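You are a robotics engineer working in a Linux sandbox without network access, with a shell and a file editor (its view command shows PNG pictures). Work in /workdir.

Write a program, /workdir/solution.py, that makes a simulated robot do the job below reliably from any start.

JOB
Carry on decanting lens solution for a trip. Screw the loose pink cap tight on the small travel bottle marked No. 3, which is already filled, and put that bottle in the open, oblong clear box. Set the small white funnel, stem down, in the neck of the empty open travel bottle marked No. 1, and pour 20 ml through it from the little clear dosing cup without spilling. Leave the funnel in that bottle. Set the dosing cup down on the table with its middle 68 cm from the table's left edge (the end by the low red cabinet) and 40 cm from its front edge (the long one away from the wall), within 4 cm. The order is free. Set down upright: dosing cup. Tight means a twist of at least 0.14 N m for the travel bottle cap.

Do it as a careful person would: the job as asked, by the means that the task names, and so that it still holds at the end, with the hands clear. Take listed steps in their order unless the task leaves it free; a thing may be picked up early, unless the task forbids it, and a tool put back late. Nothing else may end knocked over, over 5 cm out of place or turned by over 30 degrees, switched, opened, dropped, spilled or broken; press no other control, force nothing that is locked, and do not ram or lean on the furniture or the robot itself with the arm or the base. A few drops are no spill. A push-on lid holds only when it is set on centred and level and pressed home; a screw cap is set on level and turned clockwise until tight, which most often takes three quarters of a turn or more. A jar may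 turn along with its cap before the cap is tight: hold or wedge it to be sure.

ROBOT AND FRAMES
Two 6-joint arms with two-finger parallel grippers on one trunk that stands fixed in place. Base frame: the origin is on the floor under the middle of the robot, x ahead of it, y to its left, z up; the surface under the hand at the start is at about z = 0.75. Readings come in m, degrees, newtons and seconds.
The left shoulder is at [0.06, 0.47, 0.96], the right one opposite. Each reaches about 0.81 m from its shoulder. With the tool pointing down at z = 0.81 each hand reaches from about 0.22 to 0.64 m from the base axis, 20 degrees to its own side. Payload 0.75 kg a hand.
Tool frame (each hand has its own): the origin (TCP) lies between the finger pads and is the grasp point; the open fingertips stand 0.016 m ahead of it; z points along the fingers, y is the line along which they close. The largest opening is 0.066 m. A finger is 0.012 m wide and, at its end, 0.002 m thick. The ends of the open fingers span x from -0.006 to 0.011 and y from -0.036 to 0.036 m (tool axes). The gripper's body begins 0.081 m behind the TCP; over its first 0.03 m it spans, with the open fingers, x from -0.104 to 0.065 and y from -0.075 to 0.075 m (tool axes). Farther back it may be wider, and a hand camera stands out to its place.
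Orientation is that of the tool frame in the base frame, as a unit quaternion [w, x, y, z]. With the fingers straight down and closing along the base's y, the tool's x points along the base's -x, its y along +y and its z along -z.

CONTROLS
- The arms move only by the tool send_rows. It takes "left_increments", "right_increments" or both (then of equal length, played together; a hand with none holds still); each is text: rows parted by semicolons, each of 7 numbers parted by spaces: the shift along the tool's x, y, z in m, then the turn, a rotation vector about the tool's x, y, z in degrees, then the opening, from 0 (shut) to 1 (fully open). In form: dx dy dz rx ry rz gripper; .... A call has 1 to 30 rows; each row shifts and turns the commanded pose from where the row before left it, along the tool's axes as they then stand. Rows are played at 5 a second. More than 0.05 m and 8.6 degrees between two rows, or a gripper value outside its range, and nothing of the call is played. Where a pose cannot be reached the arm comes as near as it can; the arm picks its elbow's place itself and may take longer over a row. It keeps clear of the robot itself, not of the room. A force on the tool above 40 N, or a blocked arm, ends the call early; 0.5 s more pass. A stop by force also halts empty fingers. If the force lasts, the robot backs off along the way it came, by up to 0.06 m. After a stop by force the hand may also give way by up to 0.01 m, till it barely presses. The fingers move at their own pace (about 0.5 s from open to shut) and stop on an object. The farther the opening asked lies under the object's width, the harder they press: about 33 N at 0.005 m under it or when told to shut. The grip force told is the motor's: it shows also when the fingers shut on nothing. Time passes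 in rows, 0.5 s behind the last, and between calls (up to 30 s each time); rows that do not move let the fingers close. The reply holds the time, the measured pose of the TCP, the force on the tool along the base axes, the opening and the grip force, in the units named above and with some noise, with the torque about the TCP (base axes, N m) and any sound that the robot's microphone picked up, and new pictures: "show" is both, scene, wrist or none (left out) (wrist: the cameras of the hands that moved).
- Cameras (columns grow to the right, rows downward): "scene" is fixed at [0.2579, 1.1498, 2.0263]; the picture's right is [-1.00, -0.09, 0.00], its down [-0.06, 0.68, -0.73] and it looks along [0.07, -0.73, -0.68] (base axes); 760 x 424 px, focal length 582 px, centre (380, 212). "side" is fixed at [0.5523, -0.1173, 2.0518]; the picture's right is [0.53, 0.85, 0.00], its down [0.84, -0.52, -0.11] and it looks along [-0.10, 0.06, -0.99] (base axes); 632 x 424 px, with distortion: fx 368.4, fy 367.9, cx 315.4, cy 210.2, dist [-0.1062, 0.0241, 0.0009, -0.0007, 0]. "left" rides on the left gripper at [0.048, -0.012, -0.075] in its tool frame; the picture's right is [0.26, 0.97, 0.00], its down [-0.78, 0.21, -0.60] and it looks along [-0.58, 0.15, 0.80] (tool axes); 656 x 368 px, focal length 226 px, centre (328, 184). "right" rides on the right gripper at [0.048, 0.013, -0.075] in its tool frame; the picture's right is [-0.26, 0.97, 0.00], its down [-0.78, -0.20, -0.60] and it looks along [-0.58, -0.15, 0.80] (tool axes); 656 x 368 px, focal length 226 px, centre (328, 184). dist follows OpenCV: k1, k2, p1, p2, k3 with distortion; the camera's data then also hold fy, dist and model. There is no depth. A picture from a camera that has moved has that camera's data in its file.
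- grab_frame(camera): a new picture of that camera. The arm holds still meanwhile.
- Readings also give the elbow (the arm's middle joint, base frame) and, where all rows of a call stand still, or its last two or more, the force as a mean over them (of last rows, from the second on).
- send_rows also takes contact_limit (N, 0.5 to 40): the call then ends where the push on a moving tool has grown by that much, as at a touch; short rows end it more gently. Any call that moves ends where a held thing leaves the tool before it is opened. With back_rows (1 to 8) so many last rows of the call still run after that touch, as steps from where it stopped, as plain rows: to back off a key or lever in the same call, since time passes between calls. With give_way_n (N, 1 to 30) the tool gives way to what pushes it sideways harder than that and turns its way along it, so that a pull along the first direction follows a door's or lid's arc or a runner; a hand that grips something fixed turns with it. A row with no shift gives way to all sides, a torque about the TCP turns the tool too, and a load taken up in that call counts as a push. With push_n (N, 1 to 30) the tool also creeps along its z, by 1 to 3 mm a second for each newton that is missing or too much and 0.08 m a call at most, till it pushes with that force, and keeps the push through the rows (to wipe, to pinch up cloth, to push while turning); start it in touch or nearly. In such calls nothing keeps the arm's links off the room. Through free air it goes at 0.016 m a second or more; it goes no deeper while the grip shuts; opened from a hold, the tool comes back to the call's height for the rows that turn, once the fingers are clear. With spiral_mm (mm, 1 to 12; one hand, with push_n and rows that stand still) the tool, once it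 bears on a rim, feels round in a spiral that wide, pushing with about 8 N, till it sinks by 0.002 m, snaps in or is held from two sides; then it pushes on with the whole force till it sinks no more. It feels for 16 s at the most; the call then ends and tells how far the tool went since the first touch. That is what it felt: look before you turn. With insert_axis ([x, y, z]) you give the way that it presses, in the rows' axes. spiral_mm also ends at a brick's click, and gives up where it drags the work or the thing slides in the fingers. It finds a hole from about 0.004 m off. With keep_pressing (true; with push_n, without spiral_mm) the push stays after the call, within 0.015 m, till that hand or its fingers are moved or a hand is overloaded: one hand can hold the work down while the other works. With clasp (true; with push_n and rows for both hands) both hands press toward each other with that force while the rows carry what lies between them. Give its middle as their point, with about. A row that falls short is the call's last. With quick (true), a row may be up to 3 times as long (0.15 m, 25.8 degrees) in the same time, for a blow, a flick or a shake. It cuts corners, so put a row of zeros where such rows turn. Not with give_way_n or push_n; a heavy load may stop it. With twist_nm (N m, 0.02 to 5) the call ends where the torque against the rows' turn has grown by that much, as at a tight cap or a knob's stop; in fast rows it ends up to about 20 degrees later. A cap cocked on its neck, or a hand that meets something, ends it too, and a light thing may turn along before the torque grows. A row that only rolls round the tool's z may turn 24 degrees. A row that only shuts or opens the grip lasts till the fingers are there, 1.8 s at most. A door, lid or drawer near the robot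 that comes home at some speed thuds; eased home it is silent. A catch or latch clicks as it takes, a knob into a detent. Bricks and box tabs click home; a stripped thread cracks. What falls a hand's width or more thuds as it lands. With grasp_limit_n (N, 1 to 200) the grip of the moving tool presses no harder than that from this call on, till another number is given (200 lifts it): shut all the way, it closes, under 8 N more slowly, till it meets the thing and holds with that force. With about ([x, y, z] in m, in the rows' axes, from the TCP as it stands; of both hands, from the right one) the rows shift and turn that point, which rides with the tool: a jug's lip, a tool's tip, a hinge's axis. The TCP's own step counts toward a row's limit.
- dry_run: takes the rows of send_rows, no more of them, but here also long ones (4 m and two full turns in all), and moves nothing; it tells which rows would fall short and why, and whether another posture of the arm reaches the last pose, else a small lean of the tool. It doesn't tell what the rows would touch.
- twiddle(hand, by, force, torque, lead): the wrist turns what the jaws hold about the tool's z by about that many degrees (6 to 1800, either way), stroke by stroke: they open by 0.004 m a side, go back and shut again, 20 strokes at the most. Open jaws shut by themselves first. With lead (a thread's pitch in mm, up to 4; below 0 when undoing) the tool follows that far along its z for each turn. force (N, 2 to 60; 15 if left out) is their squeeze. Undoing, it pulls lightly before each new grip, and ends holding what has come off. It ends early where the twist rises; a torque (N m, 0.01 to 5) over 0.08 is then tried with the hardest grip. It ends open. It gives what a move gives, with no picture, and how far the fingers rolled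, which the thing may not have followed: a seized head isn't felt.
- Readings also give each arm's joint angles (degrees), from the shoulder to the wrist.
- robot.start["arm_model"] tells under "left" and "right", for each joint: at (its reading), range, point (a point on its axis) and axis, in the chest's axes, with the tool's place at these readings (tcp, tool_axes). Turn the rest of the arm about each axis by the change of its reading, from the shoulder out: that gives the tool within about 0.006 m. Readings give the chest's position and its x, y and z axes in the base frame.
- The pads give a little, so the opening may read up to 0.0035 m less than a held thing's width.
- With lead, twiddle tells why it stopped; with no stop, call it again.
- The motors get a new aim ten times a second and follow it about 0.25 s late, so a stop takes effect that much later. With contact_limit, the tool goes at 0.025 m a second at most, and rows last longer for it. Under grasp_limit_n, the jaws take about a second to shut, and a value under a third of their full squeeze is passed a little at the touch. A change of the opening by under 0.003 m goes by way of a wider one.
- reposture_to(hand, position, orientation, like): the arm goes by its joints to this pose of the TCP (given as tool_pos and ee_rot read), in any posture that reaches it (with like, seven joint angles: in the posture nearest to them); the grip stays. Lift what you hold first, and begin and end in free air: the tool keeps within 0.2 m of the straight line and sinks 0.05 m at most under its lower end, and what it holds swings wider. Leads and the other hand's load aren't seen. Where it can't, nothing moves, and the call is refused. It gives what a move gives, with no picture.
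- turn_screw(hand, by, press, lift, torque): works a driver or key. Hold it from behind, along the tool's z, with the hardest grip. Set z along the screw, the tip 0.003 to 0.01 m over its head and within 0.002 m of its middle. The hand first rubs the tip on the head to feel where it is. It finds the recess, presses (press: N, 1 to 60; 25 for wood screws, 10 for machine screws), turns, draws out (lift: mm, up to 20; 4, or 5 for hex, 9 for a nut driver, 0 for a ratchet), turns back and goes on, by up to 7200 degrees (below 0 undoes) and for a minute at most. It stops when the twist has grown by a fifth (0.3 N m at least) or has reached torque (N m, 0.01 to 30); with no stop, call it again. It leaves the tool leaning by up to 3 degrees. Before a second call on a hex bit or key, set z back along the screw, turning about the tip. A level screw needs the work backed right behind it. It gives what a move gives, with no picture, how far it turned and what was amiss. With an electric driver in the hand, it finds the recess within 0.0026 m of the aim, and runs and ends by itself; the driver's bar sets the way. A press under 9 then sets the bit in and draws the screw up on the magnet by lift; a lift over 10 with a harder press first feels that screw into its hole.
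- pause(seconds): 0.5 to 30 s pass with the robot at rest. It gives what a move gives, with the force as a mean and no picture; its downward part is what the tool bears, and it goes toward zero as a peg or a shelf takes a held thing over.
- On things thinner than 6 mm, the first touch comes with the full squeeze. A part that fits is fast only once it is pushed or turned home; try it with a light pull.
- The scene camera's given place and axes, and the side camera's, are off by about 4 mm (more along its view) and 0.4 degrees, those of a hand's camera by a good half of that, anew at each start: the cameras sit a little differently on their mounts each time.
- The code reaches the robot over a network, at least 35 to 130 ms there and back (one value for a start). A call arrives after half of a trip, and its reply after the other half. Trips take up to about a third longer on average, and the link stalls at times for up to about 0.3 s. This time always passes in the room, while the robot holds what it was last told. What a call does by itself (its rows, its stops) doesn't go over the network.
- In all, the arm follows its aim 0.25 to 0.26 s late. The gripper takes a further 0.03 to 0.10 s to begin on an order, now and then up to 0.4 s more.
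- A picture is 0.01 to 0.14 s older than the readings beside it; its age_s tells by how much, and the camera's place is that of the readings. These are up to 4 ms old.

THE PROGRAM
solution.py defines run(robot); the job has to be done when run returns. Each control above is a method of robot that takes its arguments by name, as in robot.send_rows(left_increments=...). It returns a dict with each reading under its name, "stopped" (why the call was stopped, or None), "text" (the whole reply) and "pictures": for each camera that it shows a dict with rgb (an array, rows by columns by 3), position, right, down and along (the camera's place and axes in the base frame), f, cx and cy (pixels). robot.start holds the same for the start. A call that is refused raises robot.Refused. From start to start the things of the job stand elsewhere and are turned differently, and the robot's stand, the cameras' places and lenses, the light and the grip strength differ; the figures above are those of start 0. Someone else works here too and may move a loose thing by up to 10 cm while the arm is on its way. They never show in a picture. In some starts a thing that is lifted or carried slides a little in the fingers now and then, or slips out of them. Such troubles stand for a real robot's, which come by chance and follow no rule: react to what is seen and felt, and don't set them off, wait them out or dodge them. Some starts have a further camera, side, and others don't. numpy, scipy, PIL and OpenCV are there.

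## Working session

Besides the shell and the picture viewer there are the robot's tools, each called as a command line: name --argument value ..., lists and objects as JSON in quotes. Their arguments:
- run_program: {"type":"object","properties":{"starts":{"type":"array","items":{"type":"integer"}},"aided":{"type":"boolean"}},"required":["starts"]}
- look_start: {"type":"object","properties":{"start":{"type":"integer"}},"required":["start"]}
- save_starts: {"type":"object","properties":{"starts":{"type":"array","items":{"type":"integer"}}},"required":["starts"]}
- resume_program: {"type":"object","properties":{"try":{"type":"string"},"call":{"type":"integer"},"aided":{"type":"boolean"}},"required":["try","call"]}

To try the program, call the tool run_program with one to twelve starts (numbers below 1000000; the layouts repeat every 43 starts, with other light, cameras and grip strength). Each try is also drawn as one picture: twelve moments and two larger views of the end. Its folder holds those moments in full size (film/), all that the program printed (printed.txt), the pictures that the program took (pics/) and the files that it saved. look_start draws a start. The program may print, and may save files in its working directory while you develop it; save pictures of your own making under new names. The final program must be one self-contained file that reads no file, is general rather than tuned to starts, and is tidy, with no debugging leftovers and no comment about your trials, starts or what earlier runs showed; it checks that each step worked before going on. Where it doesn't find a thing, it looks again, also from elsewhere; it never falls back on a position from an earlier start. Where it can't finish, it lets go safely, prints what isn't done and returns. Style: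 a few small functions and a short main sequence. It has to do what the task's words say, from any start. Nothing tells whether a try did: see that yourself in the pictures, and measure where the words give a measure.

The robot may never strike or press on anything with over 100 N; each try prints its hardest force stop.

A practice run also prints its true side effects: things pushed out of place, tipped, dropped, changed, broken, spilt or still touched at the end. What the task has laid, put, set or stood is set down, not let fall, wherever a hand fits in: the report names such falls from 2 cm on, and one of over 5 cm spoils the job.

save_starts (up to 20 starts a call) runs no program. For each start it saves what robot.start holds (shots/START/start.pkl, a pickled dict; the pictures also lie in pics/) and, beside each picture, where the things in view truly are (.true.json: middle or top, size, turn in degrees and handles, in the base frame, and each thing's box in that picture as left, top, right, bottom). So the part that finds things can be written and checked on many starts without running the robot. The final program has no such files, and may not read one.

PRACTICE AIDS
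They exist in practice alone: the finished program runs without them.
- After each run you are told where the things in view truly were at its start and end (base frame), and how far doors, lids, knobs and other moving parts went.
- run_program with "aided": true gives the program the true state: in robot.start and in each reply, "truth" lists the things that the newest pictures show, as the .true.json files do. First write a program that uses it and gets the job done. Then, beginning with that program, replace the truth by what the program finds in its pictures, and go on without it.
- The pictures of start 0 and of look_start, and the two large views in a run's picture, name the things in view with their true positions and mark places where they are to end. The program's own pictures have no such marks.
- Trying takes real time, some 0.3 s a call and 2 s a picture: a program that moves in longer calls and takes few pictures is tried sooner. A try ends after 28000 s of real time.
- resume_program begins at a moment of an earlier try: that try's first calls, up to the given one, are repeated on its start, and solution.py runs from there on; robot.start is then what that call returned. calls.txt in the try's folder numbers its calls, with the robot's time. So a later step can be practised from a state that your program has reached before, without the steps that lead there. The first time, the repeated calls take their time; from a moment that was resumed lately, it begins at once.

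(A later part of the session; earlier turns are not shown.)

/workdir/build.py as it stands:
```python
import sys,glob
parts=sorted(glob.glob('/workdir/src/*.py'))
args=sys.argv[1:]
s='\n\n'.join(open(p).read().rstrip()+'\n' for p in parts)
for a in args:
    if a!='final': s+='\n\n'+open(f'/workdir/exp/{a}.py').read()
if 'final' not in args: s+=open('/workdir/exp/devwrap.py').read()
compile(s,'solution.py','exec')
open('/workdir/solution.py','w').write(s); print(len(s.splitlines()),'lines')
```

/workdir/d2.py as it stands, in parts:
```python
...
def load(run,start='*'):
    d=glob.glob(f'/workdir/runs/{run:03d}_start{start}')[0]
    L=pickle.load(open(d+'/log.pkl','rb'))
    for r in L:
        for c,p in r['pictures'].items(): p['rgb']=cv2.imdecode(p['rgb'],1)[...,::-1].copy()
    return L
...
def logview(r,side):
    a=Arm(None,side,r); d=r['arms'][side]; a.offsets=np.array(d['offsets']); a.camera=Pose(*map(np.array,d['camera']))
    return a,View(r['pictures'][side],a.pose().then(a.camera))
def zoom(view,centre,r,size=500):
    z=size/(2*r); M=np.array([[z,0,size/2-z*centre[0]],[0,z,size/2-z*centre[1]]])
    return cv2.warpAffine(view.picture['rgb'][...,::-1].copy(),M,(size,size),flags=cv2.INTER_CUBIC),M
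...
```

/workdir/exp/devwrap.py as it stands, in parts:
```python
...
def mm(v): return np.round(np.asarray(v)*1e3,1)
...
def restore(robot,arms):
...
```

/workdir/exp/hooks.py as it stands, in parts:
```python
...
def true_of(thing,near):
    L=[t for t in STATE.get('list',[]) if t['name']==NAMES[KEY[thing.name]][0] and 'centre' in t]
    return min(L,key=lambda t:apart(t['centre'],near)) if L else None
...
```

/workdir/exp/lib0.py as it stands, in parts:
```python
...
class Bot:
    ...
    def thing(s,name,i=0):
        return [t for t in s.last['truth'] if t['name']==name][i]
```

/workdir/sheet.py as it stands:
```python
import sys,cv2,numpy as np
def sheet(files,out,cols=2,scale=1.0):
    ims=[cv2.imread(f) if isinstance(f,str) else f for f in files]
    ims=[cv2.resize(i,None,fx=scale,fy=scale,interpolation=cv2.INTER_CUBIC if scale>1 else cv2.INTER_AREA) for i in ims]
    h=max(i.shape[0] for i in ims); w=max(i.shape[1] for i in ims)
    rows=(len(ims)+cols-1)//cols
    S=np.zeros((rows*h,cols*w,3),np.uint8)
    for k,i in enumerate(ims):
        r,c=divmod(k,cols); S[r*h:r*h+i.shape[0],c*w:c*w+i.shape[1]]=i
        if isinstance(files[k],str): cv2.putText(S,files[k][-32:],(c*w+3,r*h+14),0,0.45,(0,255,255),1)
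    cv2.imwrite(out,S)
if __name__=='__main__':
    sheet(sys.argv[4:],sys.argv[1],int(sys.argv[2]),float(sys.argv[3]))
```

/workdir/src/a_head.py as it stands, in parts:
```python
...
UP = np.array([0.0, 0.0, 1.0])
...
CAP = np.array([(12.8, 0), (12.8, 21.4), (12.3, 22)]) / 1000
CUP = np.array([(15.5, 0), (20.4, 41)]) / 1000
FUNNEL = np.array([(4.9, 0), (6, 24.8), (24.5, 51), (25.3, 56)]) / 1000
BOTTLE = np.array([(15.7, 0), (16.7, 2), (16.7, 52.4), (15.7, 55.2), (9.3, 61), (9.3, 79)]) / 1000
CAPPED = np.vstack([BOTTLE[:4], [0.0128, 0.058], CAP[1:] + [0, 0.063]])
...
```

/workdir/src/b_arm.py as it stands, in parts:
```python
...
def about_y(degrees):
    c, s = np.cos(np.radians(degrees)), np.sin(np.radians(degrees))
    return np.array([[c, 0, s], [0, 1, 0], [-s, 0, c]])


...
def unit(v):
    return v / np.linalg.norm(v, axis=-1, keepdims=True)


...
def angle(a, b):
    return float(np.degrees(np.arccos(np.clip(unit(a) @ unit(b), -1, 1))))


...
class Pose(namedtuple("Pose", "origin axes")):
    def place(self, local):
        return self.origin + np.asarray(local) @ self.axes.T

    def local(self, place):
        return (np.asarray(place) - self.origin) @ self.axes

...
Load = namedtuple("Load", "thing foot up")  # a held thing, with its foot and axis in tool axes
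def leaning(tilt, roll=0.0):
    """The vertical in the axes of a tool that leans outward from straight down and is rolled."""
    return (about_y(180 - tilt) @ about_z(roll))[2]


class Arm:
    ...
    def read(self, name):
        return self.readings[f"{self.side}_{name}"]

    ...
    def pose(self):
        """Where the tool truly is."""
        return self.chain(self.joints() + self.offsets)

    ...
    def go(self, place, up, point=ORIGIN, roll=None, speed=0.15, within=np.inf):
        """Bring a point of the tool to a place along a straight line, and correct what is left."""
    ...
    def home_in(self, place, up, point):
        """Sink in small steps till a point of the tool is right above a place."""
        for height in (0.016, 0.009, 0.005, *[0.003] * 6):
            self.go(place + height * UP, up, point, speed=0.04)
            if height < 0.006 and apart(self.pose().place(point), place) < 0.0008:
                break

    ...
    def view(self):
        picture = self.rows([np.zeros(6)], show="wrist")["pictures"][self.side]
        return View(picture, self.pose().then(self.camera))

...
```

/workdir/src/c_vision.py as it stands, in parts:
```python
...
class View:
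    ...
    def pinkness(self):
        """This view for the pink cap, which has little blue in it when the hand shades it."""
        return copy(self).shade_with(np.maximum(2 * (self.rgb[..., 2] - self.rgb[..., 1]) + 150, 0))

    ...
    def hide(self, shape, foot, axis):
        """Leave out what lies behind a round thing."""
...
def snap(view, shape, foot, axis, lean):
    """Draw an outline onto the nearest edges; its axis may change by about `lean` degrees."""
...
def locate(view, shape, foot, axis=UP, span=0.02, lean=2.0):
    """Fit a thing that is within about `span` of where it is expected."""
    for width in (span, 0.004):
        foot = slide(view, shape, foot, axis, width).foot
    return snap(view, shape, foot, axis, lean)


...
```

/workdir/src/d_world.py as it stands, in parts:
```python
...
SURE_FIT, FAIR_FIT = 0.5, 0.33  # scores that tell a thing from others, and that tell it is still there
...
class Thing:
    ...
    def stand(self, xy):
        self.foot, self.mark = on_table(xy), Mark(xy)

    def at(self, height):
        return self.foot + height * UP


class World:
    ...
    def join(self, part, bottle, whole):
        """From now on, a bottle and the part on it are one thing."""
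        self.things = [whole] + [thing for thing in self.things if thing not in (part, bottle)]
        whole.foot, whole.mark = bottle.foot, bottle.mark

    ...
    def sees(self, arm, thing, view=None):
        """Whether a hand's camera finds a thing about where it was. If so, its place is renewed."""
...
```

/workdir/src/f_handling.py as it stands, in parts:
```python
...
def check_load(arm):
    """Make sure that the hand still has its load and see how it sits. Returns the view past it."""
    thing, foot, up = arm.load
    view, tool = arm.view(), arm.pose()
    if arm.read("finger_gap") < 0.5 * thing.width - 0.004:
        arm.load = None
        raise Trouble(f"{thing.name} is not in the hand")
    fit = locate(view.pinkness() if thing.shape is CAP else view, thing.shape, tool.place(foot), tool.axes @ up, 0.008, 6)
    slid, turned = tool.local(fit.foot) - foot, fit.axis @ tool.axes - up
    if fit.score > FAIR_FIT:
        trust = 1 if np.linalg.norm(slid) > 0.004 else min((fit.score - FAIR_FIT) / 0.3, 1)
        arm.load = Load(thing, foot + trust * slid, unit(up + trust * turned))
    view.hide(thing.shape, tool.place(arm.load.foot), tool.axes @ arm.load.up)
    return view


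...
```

View /workdir/runs/020_start0/film.png

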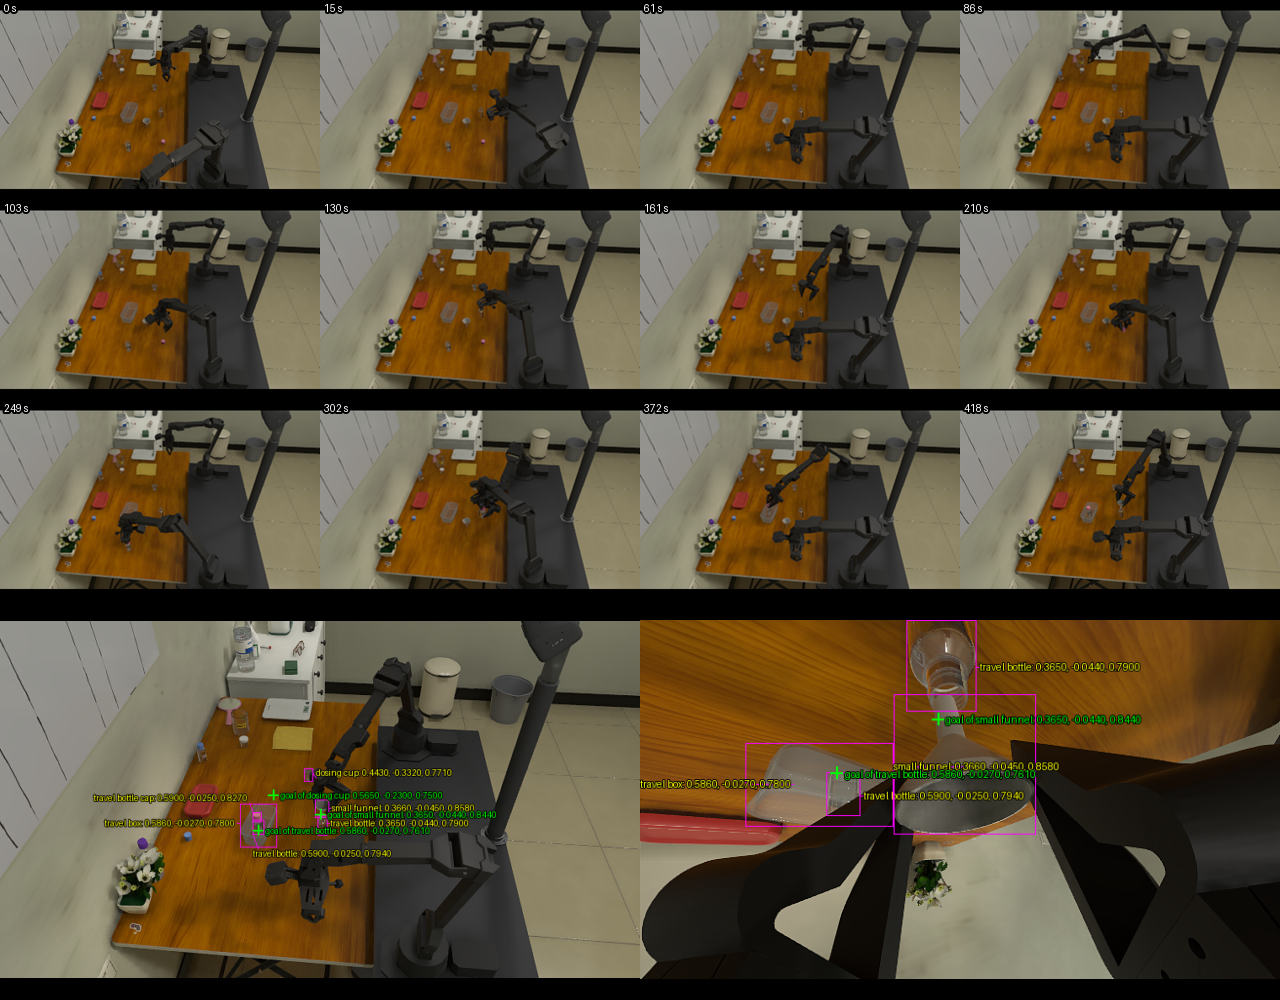

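```bash
cd /workdir; ls runs/020_start0/; cat > q1.py <<'E'
from d2 import *
L=load(20,0)
ims=[]
for i in (159,161):
    a,v=logview(L[i],'right')
    im,M=zoom(v,(328,150),130,700); ims.append(im)
    print([t for t in L[i]['truth'] if t['name'] in('small funnel','travel bottle')])
cv2.imwrite('v/a.jpg',np.hstack(ims))
E
python3 q1.py
```

```text
calls.txt
dev.txt
film
film.png
fits0.jpg
fits1.jpg
log.pkl
pics
printed.txt
solution.py
[{'name': 'travel bottle', 'centre': [0.59, -0.025, 0.794], 'size': [0.034, 0.034, 0.08], 'yaw': -162.0, 'tilt': 0, 'foot_top_z': [0.754, 0.833]}, {'name': 'small funnel', 'centre': [0.367, -0.044, 0.904], 'size': [0.051, 0.051, 0.056], 'yaw': 42.0, 'tilt': 1, 'foot_top_z': [0.875, 0.932]}, {'name': 'travel bottle', 'centre': [0.365, -0.044, 0.79], 'size': [0.034, 0.034, 0.08], 'yaw': 59.0, 'tilt': 0, 'foot_top_z': [0.75, 0.829]}]
[{'name': 'travel bottle', 'centre': [0.59, -0.025, 0.794], 'size': [0.034, 0.034, 0.08], 'yaw': -162.0, 'tilt': 0, 'foot_top_z': [0.754, 0.833]}, {'name': 'small funnel', 'centre': [0.366, -0.042, 0.878], 'size': [0.051, 0.051, 0.056], 'yaw': 42.0, 'tilt': 0, 'foot_top_z': [0.85, 0.907]}, {'name': 'travel bottle', 'centre': [0.365, -0.044, 0.79], 'size': [0.034, 0.034, 0.08], 'yaw': 59.0, 'tilt': 0, 'foot_top_z': [0.75, 0.829]}]
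```

```bash
cd /workdir; python3 -c "
import cv2
im=cv2.imread('runs/020_start0/film.png'); print(im.shape)
c=im[620:860,860:1060]; cv2.imwrite('v/b.jpg',cv2.resize(c,None,fx=4,fy=4,interpolation=cv2.INTER_CUBIC))
"; tail -30 runs/020_start0/calls.txt | cut -c1-200; ls runs/020_start0/pics | tail -4; cat runs/020_start1/dev.txt | sed -n '/seat_funnel/,$p'
```

```text
(1000, 1280, 3)
136 366.2 s send_rows
137 369.5 s send_rows
138 371.9 s send_rows
139 372.7 s send_rows
140 374.3 s send_rows
141 375.7 s send_rows
142 377.1 s send_rows
143 380.7 s send_rows
144 382.1 s send_rows
145 383.0 s send_rows
146 384.3 s send_rows
147 386.5 s send_rows
148 387.3 s send_rows
149 389.3 s send_rows
150 391.1 s send_rows
151 391.9 s send_rows
152 393.5 s send_rows
153 395.5 s send_rows
154 397.7 s send_rows
155 401.1 s send_rows
156 404.1 s send_rows
157 404.9 s send_rows
158 409.0 s send_rows
159 409.9 s send_rows
160 411.7 s send_rows
161 412.5 s send_rows
162 413.9 s send_rows
163 415.1 s send_rows
164 416.1 s send_rows
165 418.2 s send_rows
193_right.json
193_right.png
195_right.json
195_right.png
[176 t444] seat_funnel 
[176 t444] pick ('funnel', 'left', 35, None)
[180 t456]   sees l funnel True [0.9, 0.9] moved [-0.6 -0.   0.3] err (array([2, 2]), 0)
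[183 t460]   sees l funnel True [0.87, 0.87] moved [ 0.1 -0.5 -0.1] err (array([2, 1]), 0)
[189 t473]   load l funnel [0.82] foot [29.7 -0.1 45.4] up [ 0.   2.5 -0. ] gap 0.0468 true tilt 2 z 0.891 
[191 t478]   load l funnel [0.76] foot [29.7 -0.1 45.3] up [-0. -0.  0.] gap 0.0468 true tilt 0 z 0.894 
[191 t478]   sees l b1 True [0.6, 0.6] moved [ 0.  -0.6 -0.1] err (array([2, 1]), 0)
[193 t480]   load l funnel [0.8] foot [29.6 -0.1 45.4] up [-0.  0.  0.] gap 0.0468 true tilt 0 z 0.869 
[193 t480]   sees l b1 True [0.63, 0.63] moved [-0.5  0.3  0.9] err (array([2, 2]), 0)
[199 t489]   load l funnel [0.28] foot [29.6 -0.1 45.4] up [0. 0. 0.] gap 0.047 true tilt 16 z 0.853 
[205 t500]   sees l b1 True [0.69, 0.69] moved [-0.2 -1.8  0.9] err (array([2, 1]), 0)
[205 t500] pour 
[205 t500] pick ('cup', 'right', 55, None)
[208 t510]   sees r cup True [0.84, 0.84] moved [ 0.3  0.2 -0.7] err (array([4, 2]), 0)
[211 t518]   sees r cup True [0.59, 0.59] moved [-0.8 -0.2  0.9] err (array([3, 1]), 0)
[219 t537]   load r cup [0.25] foot [20.2 -0.  15.6] up [0. 0. 0.] gap 0.0338 true tilt 1 z 0.896 
[221 t541]   load r cup [0.23] foot [20.2 -0.  15.6] up [0. 0. 0.] gap 0.0338 true tilt 1 z 0.923 
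[221 t541]   sees r b1 True [0.61, 0.61] moved [-0.8  0.2 -0.4] err (array([2, 1]), 0)
[260 t638] park_cup 
[260 t638] set_down ('right', [520, -278, 750])
[263 t645]   load r cup [0.54] foot [21.8 -0.7 20.5] up [-0.1  0.6  0.2] gap 0.0338 true tilt 1 z 0.799 
[269 t655]   sees r cup True [0.66, 0.66] moved [-5.6  1.2 -0.4] err (array([1, 1]), 0)
[271 t659]   call r None [] tcp [ 463 -322  902] q5 11 F [1.0, -0.6, -9.5] M [0.15, -0.25, 0.0]
```

View /workdir/v/b.jpg

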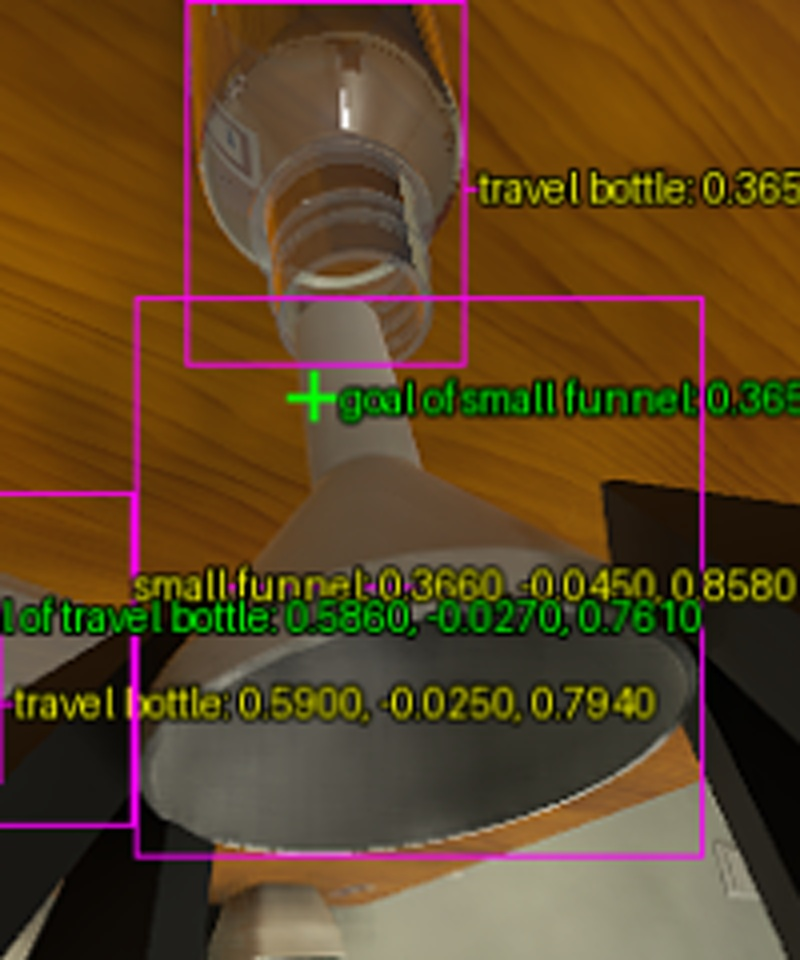

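View /workdir/v/a.jpg

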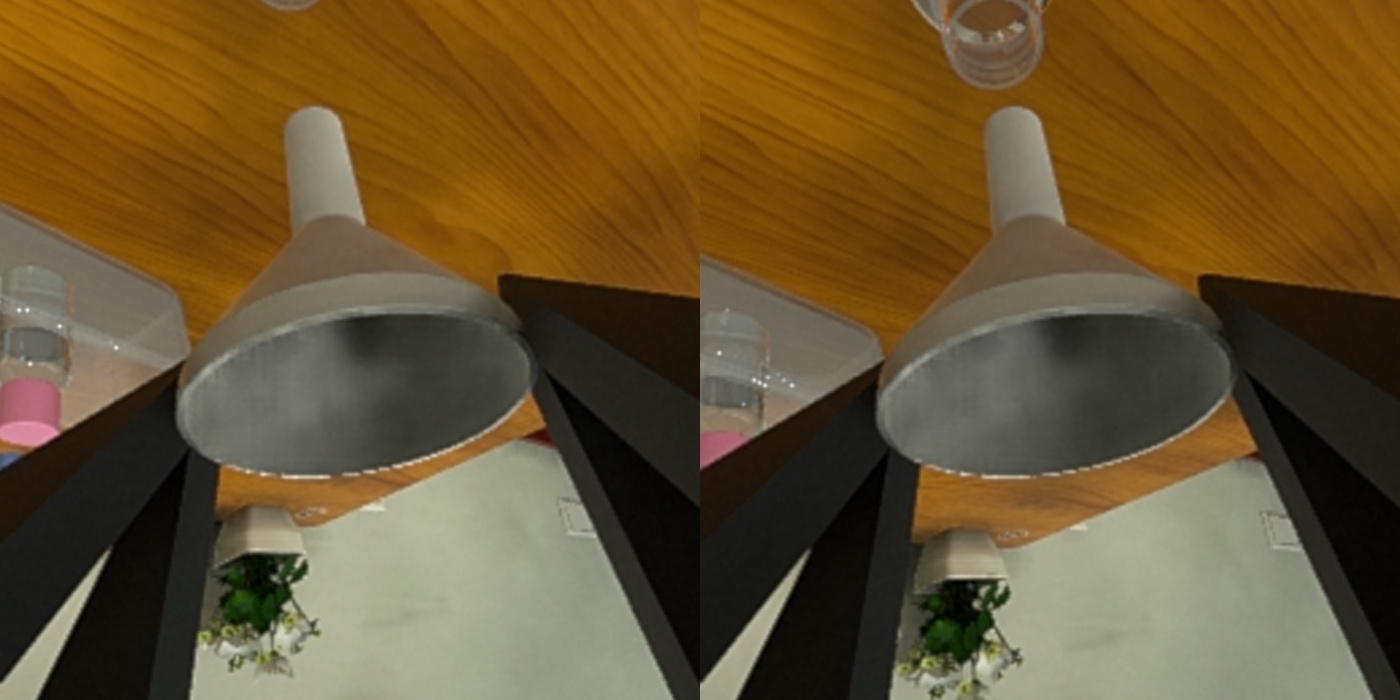

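```bash
cd /workdir; cat state.py; cat exp/state.py | cut -c1-300; cat exp/e10.py; cat runs/020_start0/calls.txt | head -3; cat tplan.py
```

```text
import sys,pickle,glob
d=glob.glob(f'/workdir/runs/{int(sys.argv[1]):03d}_*')[0]
L=pickle.load(open(d+'/log.pkl','rb')); n=int(sys.argv[2])
first=sum(1 for _ in open(d+'/calls.txt'))-(len(L)-1)
open('/workdir/exp/state.py','w').write('ARMS='+repr(L[n-first]['arms'])+'\n'); print(d,first,L[n-first]['call'])
ARMS={'left': {'offsets': [-1.4602463958205794, -0.15930409826518482, 0.0961255451947828, 3.870044709890315, -0.085016451829169, -1.6381051242347575], 'camera': [[0.0465152713155428, -0.01375316742443948, -0.07389704166457592], [[0.2549559667448647, -0.7744272622911805, -0.5790169159601852], [0.9670
def run(robot):
    w=World(robot); T=things_from_truth(); L,R=w.arms
    for a in w.arms: a.sync(); park(a)
    robot.grab_frame(camera='scene')
    for arm,targets in ((R,[(0.45,-0.33),(0.33,-0.08),(0.55,-0.08)]),(L,[(0.32,0.14),(0.52,0.22),(0.55,0.04)])):
        for xy in targets:
            arm.glide([arm.posture(on_table(xy),leaning(25),np.array([0,0,0.30]))],0.2); arm.picture()
        for n in ('cup','b1') if arm is R else ('cap','funnel','b3'):
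            th=T[n]; arm.glide([arm.posture(th.at(th.height/2),leaning(35),np.array([0,0,0.15]))],0.2); arm.picture()
        box=STATE['true0']['box']
        if (apart(box,R.shoulder)<apart(box,L.shoulder))==(arm is R):
            arm.glide([arm.posture(box+0.03*UP,leaning(30),np.array([0,0,0.26]))],0.2); arm.picture()
        park(arm)
1 0.9 s reposture_to
2 3.9 s send_rows
3 4.8 s reposture_to
exec(open("d2.py").read())
import time
A=pickle.load(open('layouts.pkl','rb')); L0=load(18,0)[0]
class R: start=L0
def world(P):
    w=World(R)
    for t,k in zip(w.things,('cap','b3','b1','funnel','cup')): t.stand(P[k])
    w.box=np.r_[P['box'],P['yaw']]; w.corner=P['cap']+[-.165,.26]; w.bare=(GRID[...,0]<P['cap'][0]+0.38)&(GRID[...,1]>P['cap'][1]-0.68)&(GRID[...,1]<P['cap'][1]+0.25)
    for a in w.arms: a.aim[5]=0
    return w
def name(g): return '%s%.0f%s'%(g.arm.side[0],angle(g.up,-UP),'' if not g.roll else '/%d'%g.roll)
OUT=[]
def pick(world,grip,thing):
    OUT.append(thing.name.split()[-1][:3]+':'+name(grip)); grip.arm.load=Load(thing,-thing.waist*grip.up,grip.up); grip.arm.at=thing.foot; thing.foot=None
    if grip.roll is not None: grip.arm.aim[5]=grip.roll
def set_down(world,arm,foot,roll=None):
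    OUT.append('->%.0f'%(100*apart(arm.at,foot))); arm.load.thing.stand(foot); arm.load=None
World.sees=lambda *a:True
Arm.pose=lambda a:Pose(a.at,np.eye(3))
def plan(w):
    arm,bottle=w.left,w.full
    shift(w,bottle,lambda spot:workable(w,Grip(arm,-UP,0),w.capped,spot,bottle))
    take(w,w.cap,grips([arm],[0])); w.join(w.cap,bottle,w.capped); w.capped.foot=None; arm.load=Load(w.capped,0.083*UP,-UP); arm.at=np.array([.33,.12,1]); arm.aim[5]=0
    b=w.capped; OUT.append('|')
    arm=take(w,b,grips(w.nearest_arms(w.box),(25,35,15,45,0,50)),lambda g:workable(w,g,b,on_table(w.box),'box')); arm.load=None; w.things.remove(b); OUT.append('|')
    free_cup(w); arm=take(w,w.funnel,grips(w.nearest_arms(w.empty.foot),(35,28,42,20,12.5)),lambda g:workable(w,g,w.funnel,w.empty.at(0.052),w.empty)); arm.load=None; w.join(w.funnel,w.empty,w.funnelled); OUT.append('|')
    b=w.funnelled; arm=take(w,w.cup,grips(w.nearest_arms(w.cup.foot),(55,50)),lambda g:workable(w,g,w.cup,b.at(SAFE),b)); arm.at=b.foot
    rooms=[]
    for roll in POUR_ROLLS:
        up,lip,h=tipped(arm.load,roll); rooms.append(w.room(arm,arm.posture(b.at(b.height+h),up,lip),0.035))
    OUT.append('room %.0f |'%(1e3*min(rooms))); middle=on_table(w.corner+CUP_GOAL); goal=max([middle]+[middle+about_z(t)@[0.012,0,0] for t in range(0,360,45)],key=lambda s:min(w.gap(s,w.cup),0.1))
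    take(w,w.cup,grips(w.nearest_arms(goal),(35,25,45,15,0)),lambda g:workable(w,g,w.cup,goal))
if __name__=='__main__':
  for s,P in A.items():
    OUT.clear(); t0=time.time()
    try: plan(world(P))
    except Trouble as e: OUT.append('TROUBLE '+str(e))
    if len(OUT)!=10 or len(sys.argv)>1: print(s,' '.join(OUT),'%.0fs'%(time.time()-t0))
```

```bash
cd /workdir; cat > state.py <<'E'
import sys,pickle,glob
d=glob.glob(f'/workdir/runs/{int(sys.argv[1]):03d}_start{sys.argv[2]}')[0]
L=pickle.load(open(d+'/log.pkl','rb')); n=int(sys.argv[3])
first=sum(1 for _ in open(d+'/calls.txt'))-(len(L)-1)
open('/workdir/exp/state.py','w').write('ARMS='+repr(L[n-first]['arms'])+'\n'); print(d,first,L[n-first]['call'])
E
python3 state.py 20 0 161
cat > exp/e12.py <<'E'
def run(robot):
    w=restore(robot,ARMS); w.calibrate=lambda:None; arm=w.right; STATE['step']='x'
    arm.synced=True; up=unit(arm.pose().axes[2]); arm.up=up; arm.load=Load(w.funnel,np.array([29.9,-0.4,46.2])/1e3,up)
    b=w.empty; b.stand((0.357,-0.042))
    for k in range(2): w.sees(arm,b,check_load(arm))
    out=unit((b.foot-arm.shoulder)*[1,1,0]); side=np.cross(UP,out)
    def tr():
        f=true_of(w.funnel,b.foot); t=true_of(b,b.foot); d=np.subtract(f['centre'],t['centre'])
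        return 'true d',mm([d@out,d@side]),'z',f['foot_top_z'][0],'tilt',f['tilt'],t['tilt']
    for dx,dy in OFFS:
        _,tip,up=arm.load; o=(dx*out+dy*side)/1e3
        arm.home_in(b.at(0.08)+o,up,tip); check_load(arm)
        e=arm.pose().place(tip)-b.foot
        print((dx,dy),'est',mm([e@out,e@side,e[2]]),*tr(),end=' | ')
        arm.go(b.at(0.075)+o,up,tip,speed=0.02,within=0.0012); check_load(arm)
        e=arm.pose().place(tip)-b.foot
        print('est',mm([e@out,e@side,e[2]]),*tr(),'slid',mm(arm.load.foot-tip))
        arm.go(b.at(0.1)+o,up,tip,speed=0.05); w.sees(arm,b,check_load(arm))
OFFS=[(-1.5,0),(-2.5,0),(-1.5,1),(-1.5,-1),(-3.5,0),(-1.5,2),(-0.5,0),(-1.5,-2),(0.5,0),(-4.5,0),(1.5,0)]
E
python3 build.py common hooks state e12
```

```text
/workdir/runs/020_start0 0 send_rows
1224 lines
```

resume_program --try "020_start0" --call 161 --aided true

```text
start 0: the program ran to its end; ended at 608 s after 142 calls; force stops 0; side effects: funnel is still touched; picture: runs/021_start0/film.png
truly, at the start (base frame, m): travel bottle middle [0.542, 0.259, 0.79], turned 51.0 degrees; travel box middle [0.586, -0.027, 0.78], turned 80.0 degrees; small funnel middle [0.454, 0.057, 0.778], turned 42.0 degrees; travel bottle middle [0.365, -0.044, 0.79], turned 59.0 degrees; dosing cup middle [0.443, -0.332, 0.771], turned -110.0 degrees; table top [0.615, -0.02, 0.75], turned -90.0 degrees; travel bottle cap middle [0.33, 0.19, 0.761], turned -90.0 degrees
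truly, at the end (base frame, m): travel bottle middle [0.59, -0.025, 0.794], turned -162.0 degrees; travel box middle [0.586, -0.027, 0.78], turned 80.0 degrees; small funnel middle [0.365, -0.045, 0.88], turned 40.0 degrees; travel bottle middle [0.365, -0.045, 0.79], turned 59.0 degrees; dosing cup middle [0.443, -0.332, 0.771], turned -110.0 degrees; table top [0.615, -0.02, 0.75], turned -90.0 degrees; travel bottle cap middle [0.59, -0.025, 0.827], turned -120.0 degrees
truly, parts that move: lens solution bottle flip lid turns from 0 (shut) to 150 (open) degrees: -0 at the start, -0 to -0 on the way, -0 at the end; kitchen scale tare button slides from 0 (shut) to 2 (open) mm: -0 at the start, -0 to -0 on the way, -0 at the end
(-1.5, 0) est [-2.1  0.6 82.2] true d [-0.8 -0.6] z 0.832 tilt 0 0 | est [-1.  -0.2 75.5] true d [ 0.6 -0.8] z 0.826 tilt 0 0 slid [-0.3 -0.   0.4]
(-2.5, 0) est [-2.3  0.8 83.7] true d [-1.4  0.3] z 0.834 tilt 0 0 | est [-2.6  0.5 75.1] true d [-1.4  0.3] z 0.825 tilt 0 1 slid [ 0.  0. -0.]
(-1.5, 1) est [-2.7  0.5 82.1] true d [-2.8  0.5] z 0.832 tilt 0 0 | est [-2.6  1.1 73.3] true d [-2.3  3.3] z 0.829 tilt 3 0 slid [-3.1  2.6 -6.1]
(-1.5, -1) est [-1.8 -1.  80.4] true d [-0.3 -1.4] z 0.831 tilt 0 0 | est [-2.1 -0.4 74.5] true d [-1.9 -2.5] z 0.829 tilt 5 0 slid [-0.8 -4.2 -7.5]
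(-3.5, 0) est [-4.2 -0.3 83. ] true d [-3.  -0.9] z 0.833 tilt 1 0 | est [-2.3 -0.1 76.7] true d [-8.9 -1.3] z 0.823 tilt 18 0 slid [-0.  0.  0.]
(-1.5, 2) est [-1.5  2.7 82.6] true d [-8.9  2.3] z 0.829 tilt 19 0 | est [-2.1  2.6 74.3] true d [-9.7  1.8] z 0.821 tilt 18 0 slid [0. 0. 0.]
(-0.5, 0) est [-0.  -0.3 83.1] true d [-8.  -0.7] z 0.83 tilt 18 0 | est [-0.8  0.9 74.5] true d [-7.8  0.7] z 0.821 tilt 18 0 slid [0. 0. 0.]
(-1.5, -2) est [-1.5 -2.2 82.9] true d [-8.5 -3.5] z 0.831 tilt 17 0 | est [-0.6 -1.9 75.2] true d [-7.7 -2.9] z 0.823 tilt 16 0 slid [0. 0. 0.]
(0.5, 0) est [ 0.8 -0.4 85.4] true d [ 5.6 -1. ] z 0.831 tilt 15 0 | est [ 0.7  0.4 74.3] true d [ 4.2 -0.8] z 0.819 tilt 22 2 slid [0. 0. 0.]
(-4.5, 0) est [-3.7 -0.  83.7] true d [-1.6 -1.1] z 0.828 tilt 23 0 | est [-3.8 -0.3 75.5] true d [-1.1 -2. ] z 0.82 tilt 24 1 slid [0. 0. 0.]
(1.5, 0) est [ 1.  -0.4 83.4] true d [-0.3 -1.4] z 0.829 tilt 29 0 | est [ 0.5  1.1 73.8] true d [0. 0.] z 0.819 tilt 29 0 slid [0. 0. 0.]
```

```bash
cd /workdir; cat > q2.py <<'E'
from d2 import *
import time,re
# offline in-hand fits: local snap versus wide search with pivots
for run,s in ((20,0),(20,1),(20,2),(20,3),(19,0),(19,1),(19,2),(19,3)):
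    L=load(run,s)
    for line in open(f'runs/{run:03d}_start{s}/dev.txt'):
        m=re.match(r'\[(\d+) t\d+\]\s+load (\w) (\w+) \[([\d.]+)\] foot \[(.*?)\] up.*true tilt (\w+)',line)
        if not m: continue
        i=int(m[1]); side={'l':'left','r':'right'}[m[2]]; k=m[3]; foot=np.array(m[5].split(),float)/1e3
        a,v=logview(L[i],side); tool=a.pose(); gap=a.read('finger_gap')
        shape=dict(cap=CAP,b3=CAPPED if gap<0.03 else BOTTLE,funnel=FUNNEL,cup=CUP)[k]
        waist=dict(cap=.021,b3=.078 if gap<0.03 else .046,funnel=.053,cup=.025)[k]
        tilt=min((0,15,25,28,35,45,50,55),key=lambda t:angle(leaning(t),-foot)) if k!='cup' else 55
        up=leaning(tilt); f0=-waist*up+[0,0,0.002]
        out=[]
        V=v.pinkness() if shape is CAP else v
        fit=snap(V,shape,tool.place(f0),tool.axes@up,4); out.append('snap %.2f %s %.0f'%(fit.score,np.round(mm(tool.local(fit.foot)-f0)).astype(int),angle(fit.axis@tool.axes,up)))
        t0=time.time(); fits=[locate(V,shape,tool.place(about_y(p)@f0),tool.axes@about_y(p)@up,0.008,6) for p in (0,-14,14,-28,28)]
        fit=max(fits,key=lambda f:f.score); out.append('wide %.2f %s %.0f'%(fit.score,np.round(mm(tool.local(fit.foot)-f0)).astype(int),angle(fit.axis@tool.axes,up)))
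        if shape is CAPPED:
            fit=locate(v.pinkness(),CAP,tool.place(f0+0.063*up),tool.axes@up,0.008,1); out.append('cap %.2f %s %.0f'%(fit.score,mm(tool.local(fit.foot)-f0-0.063*up),angle(fit.axis@tool.axes,up)))
        print(run,s,i,k,tilt,'true tilt',m[6],' | '.join(out))
print(time.time()-t0)
E
python3 q2.py
```

```text
20 0 78 cap 0 true tilt 0 snap 0.56 [0 0 0] 1 | wide 0.57 [0 0 0] 1
20 0 82 cap 0 true tilt 1 snap 0.46 [0 0 0] 1 | wide 0.47 [0 0 0] 1
20 0 84 cap 0 true tilt 2 snap 0.41 [-1  0  1] 1 | wide 0.41 [0 0 1] 1
20 0 101 b3 0 true tilt 0 snap 0.57 [0 0 7] 2 | wide 0.56 [1 0 5] 1 | cap 0.43 [-0.5  0.2  6.2] 0
20 0 115 b3 0 true tilt 1 snap 0.59 [ 0 -1  5] 0 | wide 0.60 [ 0 -1  5] 1 | cap 0.37 [-0.7  0.2  6.4] 0
20 0 133 b3 45 true tilt 1 snap 0.49 [ 0  0 -2] 0 | wide 0.49 [ 0  0 -2] 0 | cap 0.31 [-0.1  0.2  0.3] 0
20 0 136 b3 45 true tilt 20 snap 0.37 [ 2  0 -2] 1 | wide 0.37 [-1 -1  1] 1 | cap 0.36 [ 0.2  0.2 -0.2] 0
20 0 139 b3 45 true tilt 1 snap 0.24 [-3 -2  3] 1 | wide 0.20 [-8 -2  7] 10 | cap 0.20 [-0.4 -0.   0.8] 0
20 0 157 funnel 35 true tilt 3 snap 0.66 [0 0 1] 4 | wide 0.66 [0 0 1] 4
20 0 159 funnel 35 true tilt 1 snap 0.78 [0 0 1] 4 | wide 0.78 [0 0 1] 4
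20 0 161 funnel 35 true tilt 0 snap 0.78 [0 0 1] 3 | wide 0.79 [0 0 1] 4
20 1 82 b3 25 true tilt 1 snap 0.42 [ 1  0 -1] 1 | wide 0.42 [ 1  0 -1] 1
20 1 86 b3 25 true tilt 1 snap 0.57 [ 1  0 -1] 1 | wide 0.57 [ 1  0 -1] 1
20 1 106 cap 0 true tilt 1 snap 0.55 [ 1  0 -2] 1 | wide 0.60 [ 2  0 -6] 11
20 1 110 cap 0 true tilt 1 snap 0.59 [ 0  0 -1] 1 | wide 0.59 [ 0  0 -1] 1
20 1 112 cap 0 true tilt 1 snap 0.51 [ 0  0 -1] 1 | wide 0.52 [ 0  0 -1] 1
20 1 130 b3 0 true tilt 1 snap 0.47 [2 0 2] 2 | wide 0.56 [1 1 6] 2 | cap 0.44 [0.  0.2 5.2] 0
20 1 144 b3 0 true tilt 1 snap 0.65 [2 0 3] 1 | wide 0.65 [2 0 3] 1 | cap 0.37 [0.1 0.1 4.8] 0
20 1 163 b3 25 true tilt 1 snap 0.50 [-2  0 -2] 2 | wide 0.46 [-2  0 -4] 1 | cap 0.19 [-1.6 -0.2 -0.9] 0
20 1 167 b3 25 true tilt 2 snap 0.37 [-2  0 -4] 2 | wide 0.39 [-2 -1  3] 1 | cap 0.20 [-1.6 -0.3 -0.8] 0
20 1 170 b3 25 true tilt 0 snap 0.26 [-2 -1  0] 1 | wide 0.22 [-10   0   7] 2 | cap 0.25 [-1.4 -0.1 -1.4] 0
20 1 189 funnel 35 true tilt 2 snap 0.81 [-1  0  0] 3 | wide 0.82 [-1  0  0] 3
20 1 191 funnel 35 true tilt 0 snap 0.76 [-1  0  0] 2 | wide 0.76 [-1  0  0] 3
20 1 193 funnel 35 true tilt 0 snap 0.80 [-1  0  0] 3 | wide 0.80 [-1  0  0] 3
20 1 199 funnel 35 true tilt 16 snap 0.21 [ 2  1 -6] 2 | wide 0.55 [-15   1   6] 18
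20 1 219 cup 55 true tilt 1 snap 0.36 [ 1 -1  5] 0 | wide 0.25 [-1 -4 16] 1
20 1 221 cup 55 true tilt 1 snap 0.25 [ 0 -1  6] 0 | wide 0.23 [-1 -4 14] 0
20 1 263 cup 55 true tilt 1 snap 0.54 [ 1 -1  4] 0 | wide 0.54 [ 1 -1  4] 0
20 2 76 cap 0 true tilt 1 snap 0.49 [-1  0 -3] 0 | wide 0.49 [-1  0 -3] 1
20 2 80 cap 0 true tilt 0 snap 0.52 [-1  0 -3] 1 | wide 0.51 [-1  0 -3] 1
20 2 82 cap 0 true tilt 0 snap 0.40 [-1  0 -2] 0 | wide 0.40 [-1  0 -2] 0
20 2 96 b3 0 true tilt 1 snap 0.55 [-1  1  4] 1 | wide 0.56 [-56   6   3] 34 | cap 0.42 [-1.4  0.1  3.6] 0
20 3 79 b3 25 true tilt 1 snap 0.34 [ 2 -1 -1] 1 | wide 0.34 [ 2 -1 -1] 2
20 3 82 b3 28 true tilt 0 snap 0.42 [0 0 0] 2 | wide 0.34 [ 0  0 -5] 1
20 3 100 cap 0 true tilt 1 snap 0.55 [ 0  0 -1] 1 | wide 0.55 [ 0  0 -1] 1
20 3 104 cap 0 true tilt 1 snap 0.45 [0 0 0] 1 | wide 0.45 [0 0 0] 1
20 3 106 cap 0 true tilt 1 snap 0.39 [0 0 0] 0 | wide 0.39 [0 0 0] 1
20 3 122 b3 0 true tilt 1 snap 0.58 [ 0 -1  4] 1 | wide 0.57 [ 0 -1  4] 1 | cap 0.43 [-0.5  0.4  5.4] 0
20 3 137 b3 0 true tilt 1 snap 0.63 [ 2 -1  4] 1 | wide 0.64 [ 2 -1  4] 1 | cap 0.36 [-0.1  0.4  5.4] 0
20 3 155 b3 45 true tilt 1 snap 0.51 [-2 -1 -1] 1 | wide 0.50 [-2 -1 -1] 1 | cap 0.17 [-1.4 -0.2  1. ] 0
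20 3 157 b3 45 true tilt 20 snap 0.35 [-2 -1 -1] 1 | wide 0.34 [-3 -2  3] 1 | cap 0.19 [-0.8 -0.4  0.3] 0
20 3 160 b3 45 true tilt 1 snap 0.16 [-1 -1 -1] 1 | wide 0.17 [-15  -3   6] 13 | cap 0.12 [-0.8 -0.6  0.2] 0
19 0 78 cap 0 true tilt 0 snap 0.56 [-1  0 -3] 1 | wide 0.56 [-1  0 -3] 2
19 0 82 cap 0 true tilt 1 snap 0.45 [-2  0 -2] 1 | wide 0.45 [-2  0 -2] 1
19 0 84 cap 0 true tilt 1 snap 0.41 [-2  0 -2] 1 | wide 0.42 [-2  0 -2] 1
19 0 106 cap 0 true tilt 1 snap 0.53 [-2  0 -2] 1 | wide 0.53 [-2  0 -2] 1
19 0 108 cap 0 true tilt 1 snap 0.47 [-2  0 -2] 0 | wide 0.47 [-2  0 -2] 0
19 1 81 b3 25 true tilt 2 snap 0.41 [ 1  0 -1] 1 | wide 0.41 [ 1  0 -2] 1
19 1 85 b3 25 true tilt 1 snap 0.57 [ 1  0 -1] 1 | wide 0.56 [ 1  0 -1] 1
19 1 103 cap 0 true tilt 0 snap 0.54 [-1  0 -3] 1 | wide 0.56 [ 0  0 -8] 12
19 1 107 cap 0 true tilt 1 snap 0.60 [-1  0 -2] 1 | wide 0.61 [-1  0 -2] 1
19 1 109 cap 0 true tilt 1 snap 0.55 [-1  0 -2] 1 | wide 0.55 [-1  0 -2] 1
19 1 119 b3 0 true tilt 1 snap 0.44 [-1  0  6] 2 | wide 0.51 [-14   2  -8] 16 | cap 0.40 [-1.8  0.1  4. ] 0
19 1 124 b3 0 true tilt 1 snap 0.55 [0 0 2] 1 | wide 0.56 [0 0 2] 1 | cap 0.45 [-1.5  0.   3.8] 0
19 1 138 b3 0 true tilt 1 snap 0.62 [0 0 2] 1 | wide 0.62 [0 0 2] 1 | cap 0.42 [-1.5 -0.   3.5] 0
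19 1 156 b3 25 true tilt 1 snap 0.47 [ 1  1 -1] 2 | wide 0.47 [ 2  2 -3] 1 | cap 0.17 [ 1.2 -0.2  0.2] 0
19 2 76 cap 0 true tilt 1 snap 0.49 [ 0  0 -2] 1 | wide 0.49 [ 0  0 -2] 1
19 2 80 cap 0 true tilt 1 snap 0.50 [ 0  0 -2] 0 | wide 0.49 [ 0  0 -2] 1
19 2 82 cap 0 true tilt 1 snap 0.38 [ 0  0 -2] 0 | wide 0.37 [ 0  0 -2] 0
19 2 97 cap 0 true tilt 1 snap 0.49 [ 0  0 -2] 0 | wide 0.49 [ 0  0 -2] 0
19 2 99 cap 0 true tilt 1 snap 0.40 [ 0  0 -2] 0 | wide 0.40 [ 0  0 -2] 0
19 3 76 b3 25 true tilt 1 snap 0.31 [-2  0 -1] 1 | wide 0.30 [-3  0  0] 1
19 3 80 b3 25 true tilt 0 snap 0.36 [-1  0 -2] 0 | wide 0.37 [-1  0 -2] 0
19 3 98 cap 0 true tilt 0 snap 0.56 [-1  0 -2] 1 | wide 0.56 [-1  0 -2] 1
19 3 102 cap 0 true tilt 1 snap 0.43 [-1  0 -1] 1 | wide 0.44 [-1  0 -1] 1
19 3 104 cap 0 true tilt 0 snap 0.40 [-2  0 -1] 1 | wide 0.40 [-2  0 -1] 1
19 3 119 cap 0 true tilt 1 snap 0.45 [-2  0 -1] 1 | wide 0.45 [-2  0 -1] 1
19 3 121 cap 0 true tilt 0 snap 0.40 [-2  0 -1] 1 | wide 0.41 [-2  0 -1] 1
0.10888838768005371
```

```bash
cd /workdir; python3 - <<'E'
import re
p='src/f_handling.py'; s=open(p).read()
a=s.index('    fit = locate(view.pinkness() if'); b=s.index('    view.hide(thing.shape')
s=s[:a]+'''    seen = view.pinkness() if thing.shape is CAP else view
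    fit = snap(seen, thing.shape, tool.place(foot), tool.axes @ up, 4)
    slipped = max((locate(seen, thing.shape, tool.place(about_y(swing) @ foot), tool.axes @ about_y(swing) @ up, 0.008, 6)
                   for swing in (0, -12, 12, -24, 24)), key=lambda fit: fit.score)
    trust = np.clip((fit.score - FAIR_FIT) / 0.3, 0, 1)
    if slipped.score > max(fit.score + 0.15, FAIR_FIT):
        fit, trust = slipped, 1
    arm.load = Load(thing, foot + trust * (tool.local(fit.foot) - foot), unit(up + trust * (fit.axis @ tool.axes - up)))
'''+s[b:]
open(p,'w').write(s)
E
cat > exp/e12.py <<'E'
def run(robot):
    w=restore(robot,ARMS); w.calibrate=lambda:None; arm=w.right; STATE['step']='x'
    arm.synced=True; up=unit(arm.pose().axes[2]); arm.up=up; arm.load=Load(w.funnel,np.array([29.9,-0.4,46.2])/1e3,up)
    b=w.empty; b.stand((0.357,-0.042))
    for k in range(2): w.sees(arm,b,check_load(arm))
    out=unit((b.foot-arm.shoulder)*[1,1,0]); side=np.cross(UP,out)
    def tr():
        f=true_of(w.funnel,b.foot); t=true_of(b,b.foot); d=np.subtract(f['centre'],t['centre'])-0.028*arm.pose().axes@arm.load.up
        e=arm.pose().place(arm.load.foot)-b.foot
        return 'est',im([e@out,e@side,e[2]]),'true',im([d@out,d@side,d[2]+0.04]),'tilt',f['tilt'],t['tilt']
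    for dx,dy in OFFS:
        _,tip,up=arm.load; o=(dx*out+dy*side)/1e3
        arm.go(b.at(0.096),about_y(-22)@up,tip,speed=0.08); w.sees(arm,b,check_load(arm))
        _,tip,up=arm.load
        arm.home_in(b.at(0.082)+o-0.002*out,about_y(-22)@up,tip); check_load(arm)
        print((dx,dy),*tr(),end=' | ')
        for lean,h,back in ((22,0.077,0.001),(18,0.072,0)):
            arm.go(b.at(h)+o-back*out,about_y(-lean)@up,tip,speed=0.02)
        check_load(arm); print(*tr(),'slid',im(arm.load.foot-tip))
        arm.go(b.at(0.09)+o,about_y(-18)@up,tip,speed=0.04)
OFFS=[(0,0),(-2,0),(2,0),(0,2),(0,-2),(-4,0),(0,3),(0,-3),(4,0),(0,4),(-6,0),(6,0)]
E
python3 -c "
from d2 import *
print(leaning(35), about_y(-22)@leaning(35), leaning(13))"
python3 build.py common hooks state e12
```

```text
[-0.5736  0.     -0.8192] [-0.225   0.     -0.9744] [-0.225   0.     -0.9744]
1229 lines
```

resume_program --try "020_start0" --call 161 --aided true

```text
start 0: the program ran to its end; ended at 673 s after 155 calls; force stops 0; side effects: funnel is still touched; picture: runs/022_start0/film.png
truly, at the start (base frame, m): travel bottle middle [0.542, 0.259, 0.79], turned 51.0 degrees; travel box middle [0.586, -0.027, 0.78], turned 80.0 degrees; small funnel middle [0.454, 0.057, 0.778], turned 42.0 degrees; travel bottle middle [0.365, -0.044, 0.79], turned 59.0 degrees; dosing cup middle [0.443, -0.332, 0.771], turned -110.0 degrees; table top [0.615, -0.02, 0.75], turned -90.0 degrees; travel bottle cap middle [0.33, 0.19, 0.761], turned -90.0 degrees
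truly, at the end (base frame, m): travel bottle middle [0.59, -0.025, 0.794], turned -162.0 degrees; travel box middle [0.586, -0.027, 0.78], turned 80.0 degrees; small funnel middle [0.373, -0.037, 0.869], turned 41.0 degrees; travel bottle middle [0.364, -0.046, 0.79], turned 57.0 degrees; dosing cup middle [0.443, -0.332, 0.771], turned -110.0 degrees; table top [0.615, -0.02, 0.75], turned -90.0 degrees; travel bottle cap middle [0.59, -0.025, 0.827], turned -120.0 degrees
(0, 0) est [-2  0 83] true [-2  0 84] tilt 22 0 | est [-21   1  83] true [-21   0  84] tilt 46 0 slid [ 15   1 -20]
(-2, 0) est [-6 -1 84] true [-4 -1 84] tilt 23 0 | est [-13   1  78] true [-4  0 77] tilt 33 6 slid [  4  -1 -13]
(2, 0) est [ 0  1 85] true [ 5  1 85] tilt 29 0 | est [ 2 -1 73] true [ 8 -2 78] tilt 44 11 slid [0 0 0]
(0, 2) est [-2  2 86] true [-4  4 94] tilt 51 0 | est [ 1  2 71] true [-2  0 78] tilt 47 0 slid [0 0 0]
(0, -2) est [-2 -2 84] true [-4  0 92] tilt 51 0 | est [ 0 -2 70] true [-2 -4 77] tilt 47 0 slid [0 0 0]
(-4, 0) est [-6  1 84] true [-8  2 92] tilt 51 0 | est [-4 -1 73] true [-6 -4 80] tilt 47 0 slid [0 0 0]
(0, 3) est [-4  2 84] true [-6  5 92] tilt 52 0 | est [ 0  4 73] true [-2  2 80] tilt 47 0 slid [0 0 0]
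(0, -3) est [-2 -2 88] true [-4  0 96] tilt 51 0 | est [-1 -4 71] true [-3 -6 78] tilt 47 0 slid [0 0 0]
(4, 0) est [ 1  0 84] true [-1  2 92] tilt 51 0 | est [ 4  0 73] true [ 2 -2 80] tilt 47 0 slid [0 0 0]
(0, 4) est [-2  5 86] true [-4  6 94] tilt 51 0 | est [ 0  2 71] true [-3  0 78] tilt 47 0 slid [0 0 0]
(-6, 0) est [-7  0 86] true [-9  1 94] tilt 51 0 | est [-6  1 72] true [-8 -1 79] tilt 47 0 slid [0 0 0]
(6, 0) est [ 4  0 84] true [ 2  1 92] tilt 50 0 | est [-12   0  88] true [-4 -2 84] tilt 45 0 slid [  0   0 -24]
```

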